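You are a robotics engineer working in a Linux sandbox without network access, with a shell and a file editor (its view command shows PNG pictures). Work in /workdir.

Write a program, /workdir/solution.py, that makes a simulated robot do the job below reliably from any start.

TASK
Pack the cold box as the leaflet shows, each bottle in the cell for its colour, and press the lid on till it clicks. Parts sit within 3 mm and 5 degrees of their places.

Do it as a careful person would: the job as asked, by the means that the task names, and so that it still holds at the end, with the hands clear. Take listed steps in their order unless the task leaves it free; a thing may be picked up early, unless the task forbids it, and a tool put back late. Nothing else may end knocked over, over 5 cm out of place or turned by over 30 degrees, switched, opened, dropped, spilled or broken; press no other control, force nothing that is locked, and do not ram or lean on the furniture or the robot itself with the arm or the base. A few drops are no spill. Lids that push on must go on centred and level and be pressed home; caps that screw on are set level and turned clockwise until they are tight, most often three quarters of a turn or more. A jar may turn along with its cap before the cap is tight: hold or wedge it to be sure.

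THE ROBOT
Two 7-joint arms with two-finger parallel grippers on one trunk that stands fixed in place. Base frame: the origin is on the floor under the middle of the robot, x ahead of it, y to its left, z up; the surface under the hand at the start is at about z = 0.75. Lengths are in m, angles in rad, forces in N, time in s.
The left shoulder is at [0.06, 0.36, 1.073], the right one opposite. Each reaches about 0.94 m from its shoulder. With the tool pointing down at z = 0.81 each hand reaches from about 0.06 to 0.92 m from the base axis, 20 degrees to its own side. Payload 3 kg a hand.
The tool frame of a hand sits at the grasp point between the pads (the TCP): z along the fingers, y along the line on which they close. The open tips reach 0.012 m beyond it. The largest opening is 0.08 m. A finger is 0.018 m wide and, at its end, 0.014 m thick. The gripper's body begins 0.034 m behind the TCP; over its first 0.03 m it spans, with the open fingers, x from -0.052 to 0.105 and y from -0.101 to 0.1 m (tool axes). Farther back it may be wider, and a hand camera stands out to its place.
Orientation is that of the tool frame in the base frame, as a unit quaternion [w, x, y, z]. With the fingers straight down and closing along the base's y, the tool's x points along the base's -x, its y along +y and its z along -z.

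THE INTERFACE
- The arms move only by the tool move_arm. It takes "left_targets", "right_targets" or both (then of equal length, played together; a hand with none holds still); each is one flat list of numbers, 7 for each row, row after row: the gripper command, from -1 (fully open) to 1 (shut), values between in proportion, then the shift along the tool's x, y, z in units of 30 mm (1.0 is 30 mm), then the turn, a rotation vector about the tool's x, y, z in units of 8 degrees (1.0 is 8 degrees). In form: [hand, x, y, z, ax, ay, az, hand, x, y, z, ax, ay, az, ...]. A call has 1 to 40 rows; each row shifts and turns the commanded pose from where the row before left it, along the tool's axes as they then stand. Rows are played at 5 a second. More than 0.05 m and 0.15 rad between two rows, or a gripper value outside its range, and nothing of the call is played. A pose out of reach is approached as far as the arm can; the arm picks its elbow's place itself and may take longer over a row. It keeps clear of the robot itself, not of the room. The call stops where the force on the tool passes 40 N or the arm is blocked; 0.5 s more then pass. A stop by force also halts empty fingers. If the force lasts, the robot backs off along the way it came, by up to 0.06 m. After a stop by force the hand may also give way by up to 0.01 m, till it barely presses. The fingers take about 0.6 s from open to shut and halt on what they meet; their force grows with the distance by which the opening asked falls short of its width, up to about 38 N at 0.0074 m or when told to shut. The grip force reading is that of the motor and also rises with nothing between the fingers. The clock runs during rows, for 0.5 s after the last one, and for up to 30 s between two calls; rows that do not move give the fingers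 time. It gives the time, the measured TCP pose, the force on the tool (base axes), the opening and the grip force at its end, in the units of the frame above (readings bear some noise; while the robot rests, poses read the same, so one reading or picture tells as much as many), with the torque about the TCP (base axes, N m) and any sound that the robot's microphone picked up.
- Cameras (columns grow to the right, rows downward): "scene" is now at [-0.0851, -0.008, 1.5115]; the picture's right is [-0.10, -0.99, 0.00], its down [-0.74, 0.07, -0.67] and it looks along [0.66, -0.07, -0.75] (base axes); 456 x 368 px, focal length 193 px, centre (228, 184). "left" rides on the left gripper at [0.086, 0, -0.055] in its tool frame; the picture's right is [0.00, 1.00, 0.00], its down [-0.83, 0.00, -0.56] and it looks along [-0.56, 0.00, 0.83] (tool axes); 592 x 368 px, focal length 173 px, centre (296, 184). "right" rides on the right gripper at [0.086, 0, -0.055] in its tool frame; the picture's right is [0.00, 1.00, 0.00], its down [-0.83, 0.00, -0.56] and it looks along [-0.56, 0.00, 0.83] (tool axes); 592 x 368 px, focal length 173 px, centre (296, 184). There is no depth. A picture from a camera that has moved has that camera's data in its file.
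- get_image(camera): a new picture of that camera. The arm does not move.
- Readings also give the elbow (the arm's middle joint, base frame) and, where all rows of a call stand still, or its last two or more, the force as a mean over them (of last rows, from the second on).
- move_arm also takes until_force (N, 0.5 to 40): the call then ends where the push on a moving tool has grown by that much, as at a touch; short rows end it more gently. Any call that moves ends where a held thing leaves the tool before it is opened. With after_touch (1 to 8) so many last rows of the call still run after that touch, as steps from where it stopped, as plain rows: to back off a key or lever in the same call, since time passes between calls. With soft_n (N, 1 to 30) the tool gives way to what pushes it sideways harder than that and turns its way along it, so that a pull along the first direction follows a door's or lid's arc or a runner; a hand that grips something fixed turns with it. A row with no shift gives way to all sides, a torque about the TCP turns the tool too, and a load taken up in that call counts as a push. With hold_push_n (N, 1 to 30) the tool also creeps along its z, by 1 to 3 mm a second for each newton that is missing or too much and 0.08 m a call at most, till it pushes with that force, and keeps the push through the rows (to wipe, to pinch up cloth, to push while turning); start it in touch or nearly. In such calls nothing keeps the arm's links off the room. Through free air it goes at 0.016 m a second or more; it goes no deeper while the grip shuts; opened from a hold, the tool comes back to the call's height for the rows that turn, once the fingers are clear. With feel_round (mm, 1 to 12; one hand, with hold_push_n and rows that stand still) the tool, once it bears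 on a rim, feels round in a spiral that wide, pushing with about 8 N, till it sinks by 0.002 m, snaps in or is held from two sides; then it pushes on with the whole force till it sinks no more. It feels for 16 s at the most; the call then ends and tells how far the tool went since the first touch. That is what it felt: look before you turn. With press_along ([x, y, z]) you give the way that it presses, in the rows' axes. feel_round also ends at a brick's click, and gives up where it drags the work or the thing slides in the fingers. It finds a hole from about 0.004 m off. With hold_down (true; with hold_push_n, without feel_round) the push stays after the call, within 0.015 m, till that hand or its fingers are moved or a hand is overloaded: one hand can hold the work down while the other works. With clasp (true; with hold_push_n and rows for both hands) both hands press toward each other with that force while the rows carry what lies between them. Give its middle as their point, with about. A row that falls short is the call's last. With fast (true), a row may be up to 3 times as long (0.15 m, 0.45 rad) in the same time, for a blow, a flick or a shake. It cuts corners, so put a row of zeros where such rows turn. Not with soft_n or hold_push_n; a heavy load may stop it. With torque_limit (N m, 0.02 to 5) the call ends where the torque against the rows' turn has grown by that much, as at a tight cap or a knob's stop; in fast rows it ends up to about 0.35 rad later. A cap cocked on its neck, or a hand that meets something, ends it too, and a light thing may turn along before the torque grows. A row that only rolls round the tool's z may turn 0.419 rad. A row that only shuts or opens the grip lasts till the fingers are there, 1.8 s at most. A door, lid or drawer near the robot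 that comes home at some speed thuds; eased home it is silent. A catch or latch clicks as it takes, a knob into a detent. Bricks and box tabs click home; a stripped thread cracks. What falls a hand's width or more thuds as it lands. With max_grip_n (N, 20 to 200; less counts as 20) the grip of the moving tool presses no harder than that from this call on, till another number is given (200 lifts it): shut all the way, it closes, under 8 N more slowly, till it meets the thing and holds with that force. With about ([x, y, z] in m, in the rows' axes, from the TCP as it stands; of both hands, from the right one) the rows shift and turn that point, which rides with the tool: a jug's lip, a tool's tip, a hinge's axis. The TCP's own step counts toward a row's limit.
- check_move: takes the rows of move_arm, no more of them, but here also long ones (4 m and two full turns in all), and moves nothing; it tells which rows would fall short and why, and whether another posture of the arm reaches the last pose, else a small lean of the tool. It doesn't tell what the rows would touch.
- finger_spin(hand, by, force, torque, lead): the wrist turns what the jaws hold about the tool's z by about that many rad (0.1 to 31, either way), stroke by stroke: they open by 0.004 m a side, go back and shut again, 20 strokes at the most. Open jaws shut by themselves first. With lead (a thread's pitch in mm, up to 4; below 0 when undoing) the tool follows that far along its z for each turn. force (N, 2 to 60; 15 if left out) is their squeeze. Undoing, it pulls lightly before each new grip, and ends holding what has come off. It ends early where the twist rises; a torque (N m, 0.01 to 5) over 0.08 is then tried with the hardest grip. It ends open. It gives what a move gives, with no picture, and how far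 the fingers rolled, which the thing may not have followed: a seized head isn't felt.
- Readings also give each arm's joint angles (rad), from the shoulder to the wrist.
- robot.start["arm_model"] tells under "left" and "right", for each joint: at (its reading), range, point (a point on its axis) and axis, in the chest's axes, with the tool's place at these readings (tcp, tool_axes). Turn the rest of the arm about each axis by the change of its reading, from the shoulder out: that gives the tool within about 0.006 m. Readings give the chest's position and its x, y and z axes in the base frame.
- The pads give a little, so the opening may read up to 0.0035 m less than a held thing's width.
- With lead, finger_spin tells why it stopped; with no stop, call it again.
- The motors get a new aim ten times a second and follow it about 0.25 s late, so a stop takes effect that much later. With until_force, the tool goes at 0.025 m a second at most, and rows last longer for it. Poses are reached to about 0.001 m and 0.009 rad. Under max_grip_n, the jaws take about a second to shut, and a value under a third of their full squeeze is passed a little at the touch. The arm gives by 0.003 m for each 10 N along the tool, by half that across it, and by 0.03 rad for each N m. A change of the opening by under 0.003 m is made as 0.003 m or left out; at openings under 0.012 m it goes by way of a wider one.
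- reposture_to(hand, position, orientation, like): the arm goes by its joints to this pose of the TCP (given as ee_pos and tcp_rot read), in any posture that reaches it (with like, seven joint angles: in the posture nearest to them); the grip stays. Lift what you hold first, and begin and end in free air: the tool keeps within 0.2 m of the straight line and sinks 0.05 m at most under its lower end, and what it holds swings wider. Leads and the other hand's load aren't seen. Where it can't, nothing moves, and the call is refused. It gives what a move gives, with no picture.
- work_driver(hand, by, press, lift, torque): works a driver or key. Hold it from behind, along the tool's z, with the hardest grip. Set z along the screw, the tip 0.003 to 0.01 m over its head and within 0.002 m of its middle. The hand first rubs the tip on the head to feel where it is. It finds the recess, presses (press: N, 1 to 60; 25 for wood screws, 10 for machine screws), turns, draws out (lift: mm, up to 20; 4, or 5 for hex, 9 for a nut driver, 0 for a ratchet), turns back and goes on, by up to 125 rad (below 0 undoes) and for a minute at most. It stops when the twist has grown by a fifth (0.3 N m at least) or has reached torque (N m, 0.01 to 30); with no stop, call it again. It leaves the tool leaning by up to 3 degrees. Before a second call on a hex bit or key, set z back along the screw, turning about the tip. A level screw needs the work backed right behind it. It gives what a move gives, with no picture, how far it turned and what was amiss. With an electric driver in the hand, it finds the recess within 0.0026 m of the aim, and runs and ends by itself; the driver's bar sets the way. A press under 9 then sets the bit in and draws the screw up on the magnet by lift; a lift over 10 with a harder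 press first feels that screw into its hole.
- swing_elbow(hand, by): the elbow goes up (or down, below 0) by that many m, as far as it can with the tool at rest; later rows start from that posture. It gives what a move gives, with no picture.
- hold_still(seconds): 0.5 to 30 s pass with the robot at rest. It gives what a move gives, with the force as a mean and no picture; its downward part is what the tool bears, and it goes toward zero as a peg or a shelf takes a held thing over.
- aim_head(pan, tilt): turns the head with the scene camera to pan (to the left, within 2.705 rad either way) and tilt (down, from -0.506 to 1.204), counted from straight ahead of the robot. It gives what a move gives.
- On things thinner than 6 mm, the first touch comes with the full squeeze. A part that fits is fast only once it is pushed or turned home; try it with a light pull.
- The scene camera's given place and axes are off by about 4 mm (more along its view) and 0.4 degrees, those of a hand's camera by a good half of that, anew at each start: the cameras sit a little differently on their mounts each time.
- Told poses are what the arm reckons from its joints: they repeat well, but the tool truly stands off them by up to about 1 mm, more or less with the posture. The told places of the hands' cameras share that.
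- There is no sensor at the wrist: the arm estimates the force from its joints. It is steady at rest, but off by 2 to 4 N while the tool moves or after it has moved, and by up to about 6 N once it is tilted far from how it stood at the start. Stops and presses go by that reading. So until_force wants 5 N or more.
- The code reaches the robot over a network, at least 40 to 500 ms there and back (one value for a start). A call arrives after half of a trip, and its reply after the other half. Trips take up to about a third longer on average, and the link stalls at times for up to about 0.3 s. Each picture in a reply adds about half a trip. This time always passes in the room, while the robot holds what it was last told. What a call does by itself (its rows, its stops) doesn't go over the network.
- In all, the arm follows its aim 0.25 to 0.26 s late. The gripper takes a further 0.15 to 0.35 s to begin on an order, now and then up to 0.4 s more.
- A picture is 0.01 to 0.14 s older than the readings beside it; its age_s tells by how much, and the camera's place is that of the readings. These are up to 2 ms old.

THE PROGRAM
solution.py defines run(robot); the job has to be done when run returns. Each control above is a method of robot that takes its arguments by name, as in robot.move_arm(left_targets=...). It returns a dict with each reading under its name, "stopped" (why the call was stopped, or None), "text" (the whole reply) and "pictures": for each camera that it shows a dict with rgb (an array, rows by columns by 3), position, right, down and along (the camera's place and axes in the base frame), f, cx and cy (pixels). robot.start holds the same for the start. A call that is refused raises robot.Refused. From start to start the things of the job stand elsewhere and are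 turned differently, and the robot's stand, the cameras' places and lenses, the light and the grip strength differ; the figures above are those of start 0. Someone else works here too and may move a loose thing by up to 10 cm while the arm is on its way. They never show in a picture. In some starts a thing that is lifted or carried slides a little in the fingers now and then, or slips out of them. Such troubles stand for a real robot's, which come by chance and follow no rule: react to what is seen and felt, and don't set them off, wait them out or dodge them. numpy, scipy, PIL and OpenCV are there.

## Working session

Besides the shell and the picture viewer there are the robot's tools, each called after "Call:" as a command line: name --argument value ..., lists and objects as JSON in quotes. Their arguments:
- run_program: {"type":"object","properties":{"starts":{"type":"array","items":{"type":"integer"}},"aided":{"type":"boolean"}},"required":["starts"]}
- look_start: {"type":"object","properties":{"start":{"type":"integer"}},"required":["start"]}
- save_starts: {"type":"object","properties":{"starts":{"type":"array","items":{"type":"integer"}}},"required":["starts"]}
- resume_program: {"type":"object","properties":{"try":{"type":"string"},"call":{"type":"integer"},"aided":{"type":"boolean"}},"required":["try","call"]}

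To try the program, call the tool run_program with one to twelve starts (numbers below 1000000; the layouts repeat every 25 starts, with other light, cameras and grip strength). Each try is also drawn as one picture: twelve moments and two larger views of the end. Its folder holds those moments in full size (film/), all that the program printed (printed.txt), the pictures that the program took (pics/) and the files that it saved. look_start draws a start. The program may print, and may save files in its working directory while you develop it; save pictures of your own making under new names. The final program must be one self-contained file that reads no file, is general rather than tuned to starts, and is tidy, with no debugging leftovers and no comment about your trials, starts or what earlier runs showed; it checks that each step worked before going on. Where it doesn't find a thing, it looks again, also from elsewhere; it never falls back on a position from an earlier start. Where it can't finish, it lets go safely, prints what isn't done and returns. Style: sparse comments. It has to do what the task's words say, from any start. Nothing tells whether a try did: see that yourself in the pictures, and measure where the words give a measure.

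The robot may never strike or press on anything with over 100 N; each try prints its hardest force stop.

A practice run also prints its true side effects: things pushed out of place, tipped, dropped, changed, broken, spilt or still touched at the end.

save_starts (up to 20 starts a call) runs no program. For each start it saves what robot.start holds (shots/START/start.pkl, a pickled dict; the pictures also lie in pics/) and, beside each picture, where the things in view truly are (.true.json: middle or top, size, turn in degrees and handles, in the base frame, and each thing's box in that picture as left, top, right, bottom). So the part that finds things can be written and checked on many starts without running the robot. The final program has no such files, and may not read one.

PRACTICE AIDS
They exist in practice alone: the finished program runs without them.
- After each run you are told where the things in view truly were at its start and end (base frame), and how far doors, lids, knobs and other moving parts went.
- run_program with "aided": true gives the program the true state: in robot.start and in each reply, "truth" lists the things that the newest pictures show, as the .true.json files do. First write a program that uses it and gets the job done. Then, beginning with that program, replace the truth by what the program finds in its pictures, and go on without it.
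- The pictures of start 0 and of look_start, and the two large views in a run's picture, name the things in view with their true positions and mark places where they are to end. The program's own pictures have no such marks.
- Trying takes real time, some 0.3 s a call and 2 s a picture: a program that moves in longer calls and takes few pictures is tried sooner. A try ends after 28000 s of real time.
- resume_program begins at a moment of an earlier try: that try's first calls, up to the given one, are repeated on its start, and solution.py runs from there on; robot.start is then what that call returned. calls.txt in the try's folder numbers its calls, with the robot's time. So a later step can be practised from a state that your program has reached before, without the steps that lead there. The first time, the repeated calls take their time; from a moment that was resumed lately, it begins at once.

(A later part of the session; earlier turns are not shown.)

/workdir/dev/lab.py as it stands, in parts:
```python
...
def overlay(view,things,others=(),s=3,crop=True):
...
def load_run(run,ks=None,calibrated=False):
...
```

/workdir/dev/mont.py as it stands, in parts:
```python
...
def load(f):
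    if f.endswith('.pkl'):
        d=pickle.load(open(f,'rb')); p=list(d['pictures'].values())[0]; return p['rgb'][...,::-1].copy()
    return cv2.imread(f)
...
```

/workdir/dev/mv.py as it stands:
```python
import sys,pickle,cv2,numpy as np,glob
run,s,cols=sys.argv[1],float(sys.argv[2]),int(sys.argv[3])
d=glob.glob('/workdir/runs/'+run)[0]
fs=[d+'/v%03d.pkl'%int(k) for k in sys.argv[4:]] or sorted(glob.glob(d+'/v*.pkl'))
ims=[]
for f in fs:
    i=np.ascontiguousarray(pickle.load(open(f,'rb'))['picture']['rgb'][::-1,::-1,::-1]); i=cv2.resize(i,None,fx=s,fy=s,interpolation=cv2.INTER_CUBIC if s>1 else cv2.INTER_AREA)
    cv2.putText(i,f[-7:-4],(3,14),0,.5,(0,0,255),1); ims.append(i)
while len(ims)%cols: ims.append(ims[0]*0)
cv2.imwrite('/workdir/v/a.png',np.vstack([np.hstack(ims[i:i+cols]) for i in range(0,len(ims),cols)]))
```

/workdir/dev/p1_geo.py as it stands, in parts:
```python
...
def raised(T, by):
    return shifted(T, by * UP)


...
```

```bash
cd /workdir; cat runs/012_start12/log.txt; python dev/mv.py 012_start12 0.8 3 && echo ok
```

```text
  0.0 #0 v-1 [-11.3 -1.3 68.4] [-0.9 -0.0 0.3 -0.0 1.0 -0.0 -0.3 -0.0 -0.9]
455.1 #1 v-1 shut 13.7 45.1 [-0.3 0.9 2.7]
458.2 #3 v-1 up 13.7 44.9 [0.1 0.1 2.2]
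458.2 #4 v-1 KEY taken 
458.2 #4 v0 TRUTH cold box lid [-309.6 -67.2 84.4] [0.268, 0.133, 0.072] -33 0 [0.808, 0.881]
458.2 #4 v0 [0.2 0.1]
464.0 #5 v0 settle 0 [0.5 -0.2 -0.5]
464.0 #6 v1 TRUTH cold box lid [-2.4 0.3 154.9] [0.268, 0.133, 0.072] 45 0 [0.878, 0.951]
468.5 #7 v1 KEY right joints allow a turn about the tool's z of [0.524, -1.222]
473.7 #9 v2 down 16.5 25.2 44.9 [0.7 1.2 4.4]
473.7 #10 v3 TRUTH cold box lid [-1.6 0.9 125.9] [0.268, 0.133, 0.072] 45 0 [0.848, 0.922]
475.7 #11 v3 w 0.016 25.2 45 [1.0 1.4 4.6]
475.7 #12 v4 TRUTH cold box lid [-0.9 0.2 125.9] [0.268, 0.133, 0.072] 46 0 [0.848, 0.923]
477.8 #13 v4 w 0.019 25.2 45.3 [0.6 1.0 3.4]
477.8 #14 v5 TRUTH cold box lid [-0.9 0.2 125.9] [0.268, 0.133, 0.072] 46 1 [0.848, 0.923]
479.9 #15 v5 w 0.022 25.5 24.4 [0.2 0.8 3.3]
479.9 #16 v6 TRUTH cold box lid [-0.9 0.2 126.9] [0.268, 0.133, 0.072] 46 0 [0.849, 0.922]
482.0 #17 v6 w 0.025 25.8 5.7 [0.4 0.4 4.1]
482.0 #18 v7 TRUTH cold box lid [-0.9 0.2 125.9] [0.268, 0.133, 0.072] 46 1 [0.847, 0.922]
484.6 #19 v7 w 0.035 35 0.1 [-0.2 0.1 2.9]
484.6 #20 v8 TRUTH cold box lid [-0.2 2.3 121.9] [0.268, 0.133, 0.072] 45 4 [0.839, 0.924]
487.1 #22 v9 TRUTH cold box lid [-0.9 5.8 119.9] [0.268, 0.133, 0.072] 45 9 [0.833, 0.924]
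ok
```

View /workdir/v/a.png

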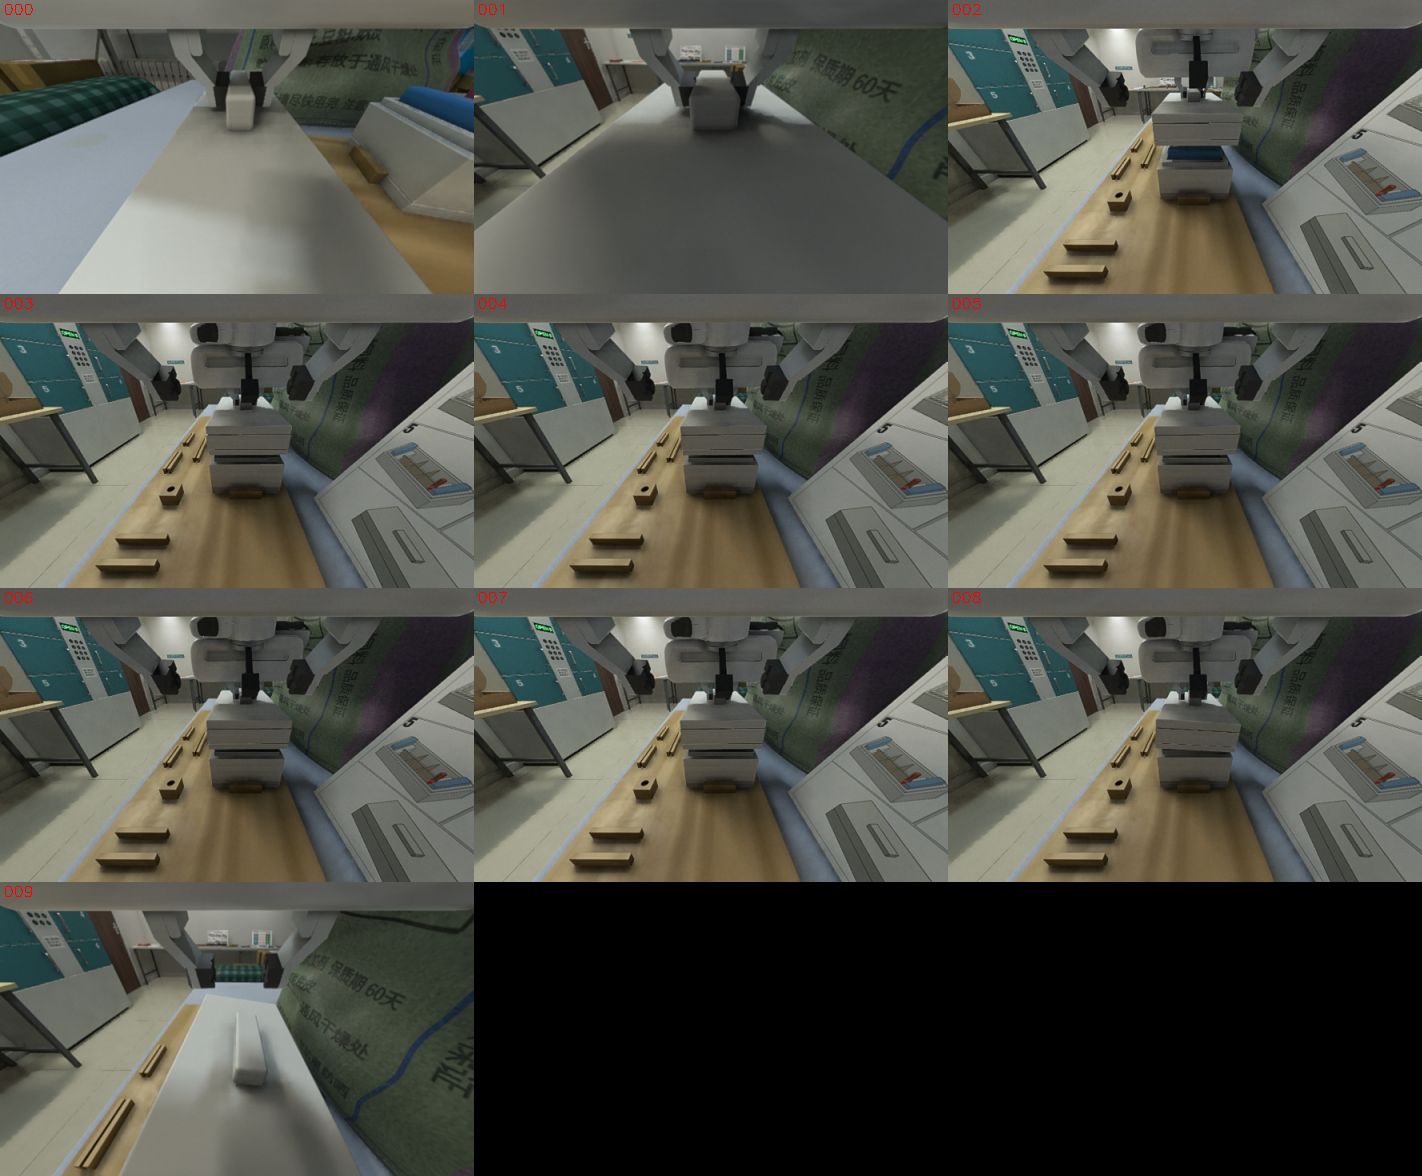

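```bash
cd /workdir; cut -c1-200 runs/009_start11/log.txt | sed -n '/PLAN long/,$p' | grep -v KEY; cut -c1-200 runs/009_start10/log.txt | sed -n '/PLAN long/,$p' | grep -v KEY; python - <<'E'
import pickle,glob
for run in ('009_start11','009_start10'):
  for f in sorted(glob.glob('/workdir/runs/%s/v*.pkl'%run))[13:]:
    p=pickle.load(open(f,'rb')); T=p['truth']; T=T['things'] if isinstance(T,dict) else T
    print(run,f[-7:-4],[(t['name'][:5],t['centre'],t['yaw'],t['tilt'],t['foot_top_z']) for t in T if 'divider' in t['name'] and t['foot_top_z'][0]>0.76 or t['name']=='cold box'])
E
```

```text
 49.1 #28 v12 PLAN long divider right [0.0 0.0 56.0] 8 0 0.686
 62.9 #33 v14 refit long divider 0.929 380 [-0.6 0.4 0.7 6.2 -1.6 0.2]
 65.8 #35 v14 settle 0 [-0.5 0.2 0.4]
 67.4 #36 v14 shut 2.1 38.2 [0.1 -1.8 -0.2]
 71.5 #39 v15 wide 2.09 [-3.1 0.6 -5.1 13.4 58.6 5.8] [0.3 0.1 1.1 1.7 12.3 1.3]
 71.5 #39 v15 gauge 0.858 114 [-1.3 0.2 -0.4 1.4 -2.9 5.6] box 0.807 551 [-0.5 -0.5 0.0 3.3 -0.3 5.0]
 72.6 #41 v16 wide 16.8 [-3.2 0.1 -5.6 -2.0 69.0 5.8] [0.3 0.1 1.1 1.8 13.9 1.3]
 72.6 #41 v16 gauge 0.767 110 [-1.4 0.2 -0.4 -1.2 -0.8 6.1] box 0.917 551 [0.3 -0.0 -0.3 2.1 -0.5 0.1]
 72.6 #41 v16 settle 0 [-0.0 0.2 -0.1 -0.0 0.1 -0.3]
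 75.7 #42 v16 down 7 [1.5 -0.6 38.0] [-1.0 -2.1 2.1]
 80.0 #43 v16 down 14 [2.3 -1.2 15.3] [-2.5 -2.3 2.4]
 82.8 #44 v16 down 14 [2.4 -1.1 12.3] [-0.9 -2.3 4.0]
 99.9 #46 v17 felt clock: 99.9
left_ee_pos: [0.3736, 0.5744, 1.0731]
left_tcp_rot: [0.0, -0.296, 0.955, -0.002]
left_ft_force: [-0.4, -0.6, 0.8]
left_mean force: [-0.18, -0.86, 0.78]
left_torque: [0.17, 0.27, 0.29]
left_opening: 0.0801
left_finger_force: 0.2
left_joint angles: [-0.106, -0.578, -0.454, 2.573, -0.267, 1.115, 0.227]
left_elbow: [-0.054, 0.3839, 1.378]
right_ee_pos: [0.778, 0.0054, 0.8517]
right_tcp_rot 20.9
102.0 #47 v17 down 14 [3.5 -2.8 20.4] [1.0 -0.6 2.6]
102.0 #47 v17 Traceback (most recent call last):
  File "solution.py", line 1510, in run
    b.pack('long divider', [flat(0, 0, FLOOR)])
    ~~~~~~^^^^^^^^^^^^^^^^^^^^^^^^^^^^^^^^^^^^^
  File "solution.py", line 1461, in pack
    self.insert(plan, cell)
    ~~~~~~~~~~~^^^^^^^^^^^^
  File "solution.py", line 1506, in insert
    ins(plan, cell)
    ~~~^^^^^^^^^^^^
  File "solution.py", line 1441, in insert
    raise Trouble(f'the {thing.name} does not go in')
<run_path>.Trouble: the long divider does not go in

 51.0 #28 v12 PLAN long divider right [0.0 0.0 53.5] 0 0 0.261
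 64.1 #33 v14 refit long divider 0.87 370 [0.1 -0.0 -0.0 4.9 1.4 0.7]
 68.1 #35 v14 settle 0 [0.1 0.7 0.4]
 69.9 #36 v14 shut 2.7 22.1 [0.1 -0.1 0.6]
 74.2 #39 v15 wide 2.15 [-0.8 0.3 1.4 -3.0 12.2 0.8] [0.1 0.1 1.1 1.2 6.4 0.9]
 74.2 #39 v15 gauge 0.93 174 [-0.7 0.3 0.2 -3.4 2.9 1.1] box 0.833 492 [1.0 0.2 -0.4 3.4 -0.8 -1.7]
 75.6 #41 v16 wide 11 [-1.1 0.3 0.2 -3.2 25.6 0.9] [0.1 0.1 1.1 1.3 7.1 0.9]
 75.6 #41 v16 gauge 0.872 174 [-0.6 0.3 0.2 -2.9 2.5 0.3] box 0.782 488 [-0.1 -0.4 0.1 0.0 1.1 1.3]
 81.0 #46 v16 settle 5 [0.4 -0.3 0.1 0.4 -0.1 -0.6]
 86.4 #47 v16 down 7 [0.6 0.2 0.5] [0.0 1.0 2.6]
 89.8 #50 v17 check long divider 0.949 164 [-0.3 0.1 1.1 6.8 5.8 -0.7] [0.6 0.3 1.4 2.7 14.6 1.1]
 89.8 #50 v17 PLAN short divider right [-18.0 0.0 51.0] 0 0 0.0527
 97.7 #54 v19 refit short divider 0.832 232 [0.1 -0.3 0.1 3.6 0.5 0.9]
101.0 #56 v19 settle 0 [-0.0 -0.3 0.4]
102.7 #57 v19 shut 2.7 22.2 [1.0 0.4 0.7]
113.8 #61 v20 other view
121.3 #64 v21 wide 0.477 [-2.3 0.3 -1.2 -0.7 49.7 -0.2] [1.4 0.1 2.9 2.2 64.0 2.0]
121.3 #64 v21 gauge 0.921 70 [0.1 0.3 0.1 -0.5 0.1 -0.5] box 0.981 623 [-0.1 0.5 0.4 -1.0 0.1 -1.6]
122.8 #66 v22 wide 0.479 [-3.5 0.2 0.7 -1.5 16.7 -0.4] [1.3 0.1 2.6 2.1 49.7 1.9]
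122.8 #66 v22 gauge 0.919 71 [-0.1 0.3 0.1 -1.8 0.1 -1.3] box 0.975 608 [-0.1 0.2 -0.0 0.4 -1.2 0.2]
124.4 #67 v22 settle 1 [0.1 -0.1 -0.2 -0.5 -0.1 -0.1]
130.5 #68 v22 down 7 [0.1 0.9 -0.7] [0.2 -0.9 5.8]
133.9 #71 v23 check short divider 0.856 57 [0.0 0.6 2.4 7.0 2.0 -7.9] [2.0 0.4 3.3 7.6 19.9 3.2]
133.9 #71 v23 PLAN short divider right [-18.0 0.0 51.0] 0 0 0.0308
140.2 #75 v25 refit short divider 0.852 230 [0.0 -0.0 0.1 0.5 1.8 -1.7]
143.4 #77 v25 settle 0 [0.3 0.1 0.5]
145.1 #78 v25 shut 2.7 22 [0.5 0.5 1.2]
150.7 #81 v26 wide -1.34 [-0.9 0.2 3.1 -0.3 36.7 -1.9] [1.5 0.1 2.8 2.4 64.6 2.3]
150.7 #81 v26 gauge 0.9 71 [0.1 0.2 0.1 -0.2 0.1 -2.0] box 0.981 619 [-0.1 0.6 -0.2 0.7 -0.5 -1.6]
152.1 #83 v27 wide -1.64 [-2.0 0.2 5.1 -0.8 34.2 -2.1] [1.5 0.1 2.8 2.5 65.5 2.4]
152.1 #83 v27 gauge 0.908 71 [-0.1 0.2 0.1 -0.9 0.1 -2.8] box 0.982 607 [-0.2 -0.1 -0.0 0.3 0.5 0.7]
153.6 #84 v27 settle 1 [0.3 0.5 0.6 -0.2 0.5 0.7]
157.3 #85 v27 down 7 [0.4 -0.0 53.9] [-0.7 -1.1 2.7]
161.9 #86 v27 down 14 [0.1 1.8 21.1] [-1.9 -1.4 4.5]
164.3 #87 v27 down 14 [0.6 2.0 20.5] [-0.9 -0.9 3.9]
174.8 #89 v28 STOP stopped in row 5 (right hand): it sank and bears again, or is held from two sides; the commanded pose is now the measured one
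174.8 #89 v28 felt clock: 174.8
left_ee_pos: [0.3731, 0.5742, 1.0719]
left_tcp_rot: [0.0, -0.295, 0.956, 0.0]
left_ft_force: [0.3, 0.2, 1.6]
left_mean force: [-1.49, 0.74, 1.29]
left_torque: [0.17, 0.29, -0.09]
left_opening: 0.0802
left_finger_force: 0.1
left_joint angles: [-0.14, -0.572, -0.424, 2.578, -0.251, 1.108, 0.211]
left_elbow: [-0.051, 0.3789, 1.3789]
right_ee_pos: [0.6249, 0.123, 0.8541]
right_tcp_rot: [0 28.8
177.9 #90 v28 down 14 [0.4 -1.7 24.5] [-0.6 0.2 2.7]
177.9 #90 v28 Traceback (most recent call last):
  File "solution.py", line 1511, in run
    for x in (-1, 1): b.pack('short divider', [flat(x * SLOT_X, 0, FLOOR, np.pi / 2)])
                      ~~~~~~^^^^^^^^^^^^^^^^^^^^^^^^^^^^^^^^^^^^^^^^^^^^^^^^^^^^^^^^^^
  File "solution.py", line 1461, in pack
    self.insert(plan, cell)
    ~~~~~~~~~~~^^^^^^^^^^^^
  File "solution.py", line 1506, in insert
    ins(plan, cell)
    ~~~^^^^^^^^^^^^
  File "solution.py", line 1441, in insert
    raise Trouble(f'the {thing.name} does not go in')
<run_path>.Trouble: the short divider does not go in

009_start11 013 [('cold ', [0.774, 0.004, 0.801], -135.0, 0, [0.759, 0.843])]
009_start11 014 [('cold ', [0.774, 0.004, 0.801], -135.0, 0, [0.759, 0.843])]
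009_start11 015 [('long ', [0.775, 0.002, 0.86], -135.0, 0, [0.831, 0.888]), ('cold ', [0.774, 0.004, 0.801], -135.0, 0, [0.759, 0.843])]
009_start11 016 [('long ', [0.775, 0.004, 0.85], -135.0, 0, [0.822, 0.879]), ('cold ', [0.774, 0.004, 0.801], -135.0, 0, [0.759, 0.843])]
009_start11 017 [('long ', [0.781, 0.008, 0.816], -135.0, 12, [0.771, 0.861]), ('cold ', [0.776, 0.004, 0.797], -135.0, 2, [0.75, 0.844])]
009_start10 013 [('cold ', [0.645, 0.15, 0.801], -90.0, 0, [0.759, 0.843])]
009_start10 014 [('cold ', [0.645, 0.15, 0.801], -90.0, 0, [0.759, 0.843])]
009_start10 015 [('long ', [0.645, 0.151, 0.86], -90.0, 0, [0.832, 0.888]), ('cold ', [0.645, 0.15, 0.801], -90.0, 0, [0.759, 0.843])]
009_start10 016 [('long ', [0.645, 0.15, 0.85], -90.0, 0, [0.822, 0.878]), ('cold ', [0.645, 0.15, 0.801], -90.0, 0, [0.759, 0.843])]
009_start10 017 [('long ', [0.645, 0.151, 0.803], -90.0, 0, [0.775, 0.831]), ('cold ', [0.645, 0.15, 0.801], -90.0, 0, [0.759, 0.843])]
009_start10 018 [('long ', [0.645, 0.151, 0.803], -90.0, 0, [0.775, 0.831]), ('cold ', [0.645, 0.15, 0.801], -90.0, 0, [0.759, 0.843])]
009_start10 019 [('long ', [0.645, 0.151, 0.803], -90.0, 0, [0.775, 0.831]), ('cold ', [0.645, 0.15, 0.801], -90.0, 0, [0.759, 0.843])]
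009_start10 020 [('long ', [0.645, 0.151, 0.803], -90.0, 0, [0.775, 0.831]), ('short', [0.518, -0.001, 0.958], -180.0, 0, [0.929, 0.986]), ('cold ', [0.645, 0.15, 0.801], -90.0, 0, [0.759, 0.843])]
009_start10 021 [('long ', [0.645, 0.151, 0.803], -90.0, 0, [0.775, 0.831]), ('short', [0.645, 0.174, 0.884], -180.0, 0, [0.856, 0.913]), ('cold ', [0.645, 0.15, 0.801], -90.0, 0, [0.759, 0.843])]
009_start10 022 [('long ', [0.645, 0.151, 0.803], -90.0, 0, [0.775, 0.831]), ('short', [0.645, 0.174, 0.875], -180.0, 0, [0.847, 0.903]), ('cold ', [0.645, 0.15, 0.801], -90.0, 0, [0.759, 0.843])]
009_start10 023 [('long ', [0.645, 0.15, 0.803], -90.0, 0, [0.775, 0.831]), ('short', [0.646, 0.175, 0.803], 180.0, 0, [0.775, 0.831]), ('cold ', [0.645, 0.15, 0.801], -90.0, 0, [0.759, 0.843])]
009_start10 024 [('long ', [0.645, 0.15, 0.803], -90.0, 0, [0.775, 0.831]), ('short', [0.646, 0.175, 0.803], 180.0, 0, [0.775, 0.831]), ('cold ', [0.645, 0.15, 0.801], -90.0, 0, [0.759, 0.843])]
009_start10 025 [('long ', [0.645, 0.15, 0.803], -90.0, 0, [0.775, 0.831]), ('short', [0.646, 0.175, 0.803], 180.0, 0, [0.775, 0.831]), ('cold ', [0.645, 0.15, 0.801], -90.0, 0, [0.759, 0.843])]
009_start10 026 [('long ', [0.645, 0.15, 0.803], -90.0, 0, [0.775, 0.831]), ('short', [0.646, 0.175, 0.803], 180.0, 0, [0.775, 0.831]), ('short', [0.646, 0.125, 0.885], -180.0, 0, [0.857, 0.913]), ('cold ', [0.645, 0.15, 0.801], -90.0, 0, [0.759, 0.843])]
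009_start10 027 [('long ', [0.645, 0.15, 0.803], -90.0, 0, [0.775, 0.831]), ('short', [0.646, 0.175, 0.803], 180.0, 0, [0.775, 0.831]), ('short', [0.647, 0.124, 0.875], 180.0, 0, [0.847, 0.903]), ('cold ', [0.645, 0.15, 0.801], -90.0, 0, [0.759, 0.843])]
009_start10 028 [('long ', [0.649, 0.152, 0.801], -90.0, 4, [0.773, 0.829]), ('short', [0.648, 0.176, 0.803], 180.0, 3, [0.772, 0.834]), ('short', [0.654, 0.127, 0.835], -180.0, 28, [0.787, 0.883]), ('cold ', [0.647, 0.151, 0.795], -90.0, 2, [0.751, 0.839])]
```

```bash
cd /workdir/dev; cat > t5.py <<'E'
from lab import *
ims=[]
for run,k in (('009_start11',16),('009_start12',16),('009_start10',27)):
    v=load_run(run,[k],True)[0]
    c=[t for t in v.things if 'divider' in t.kind and t.at[2,3]>0.8][0]
    c.at=raised(c.at,-0.010)
    a=overlay(v,[],s=4,crop=False); b=overlay(v,[c],s=4,crop=False)
    ims+= [a[250:1300,1050:1320],b[250:1300,1050:1320]]
cv2.imwrite('/workdir/v/a.png',np.hstack(ims))
E
python t5.py && echo ok
```

```text
ok
```

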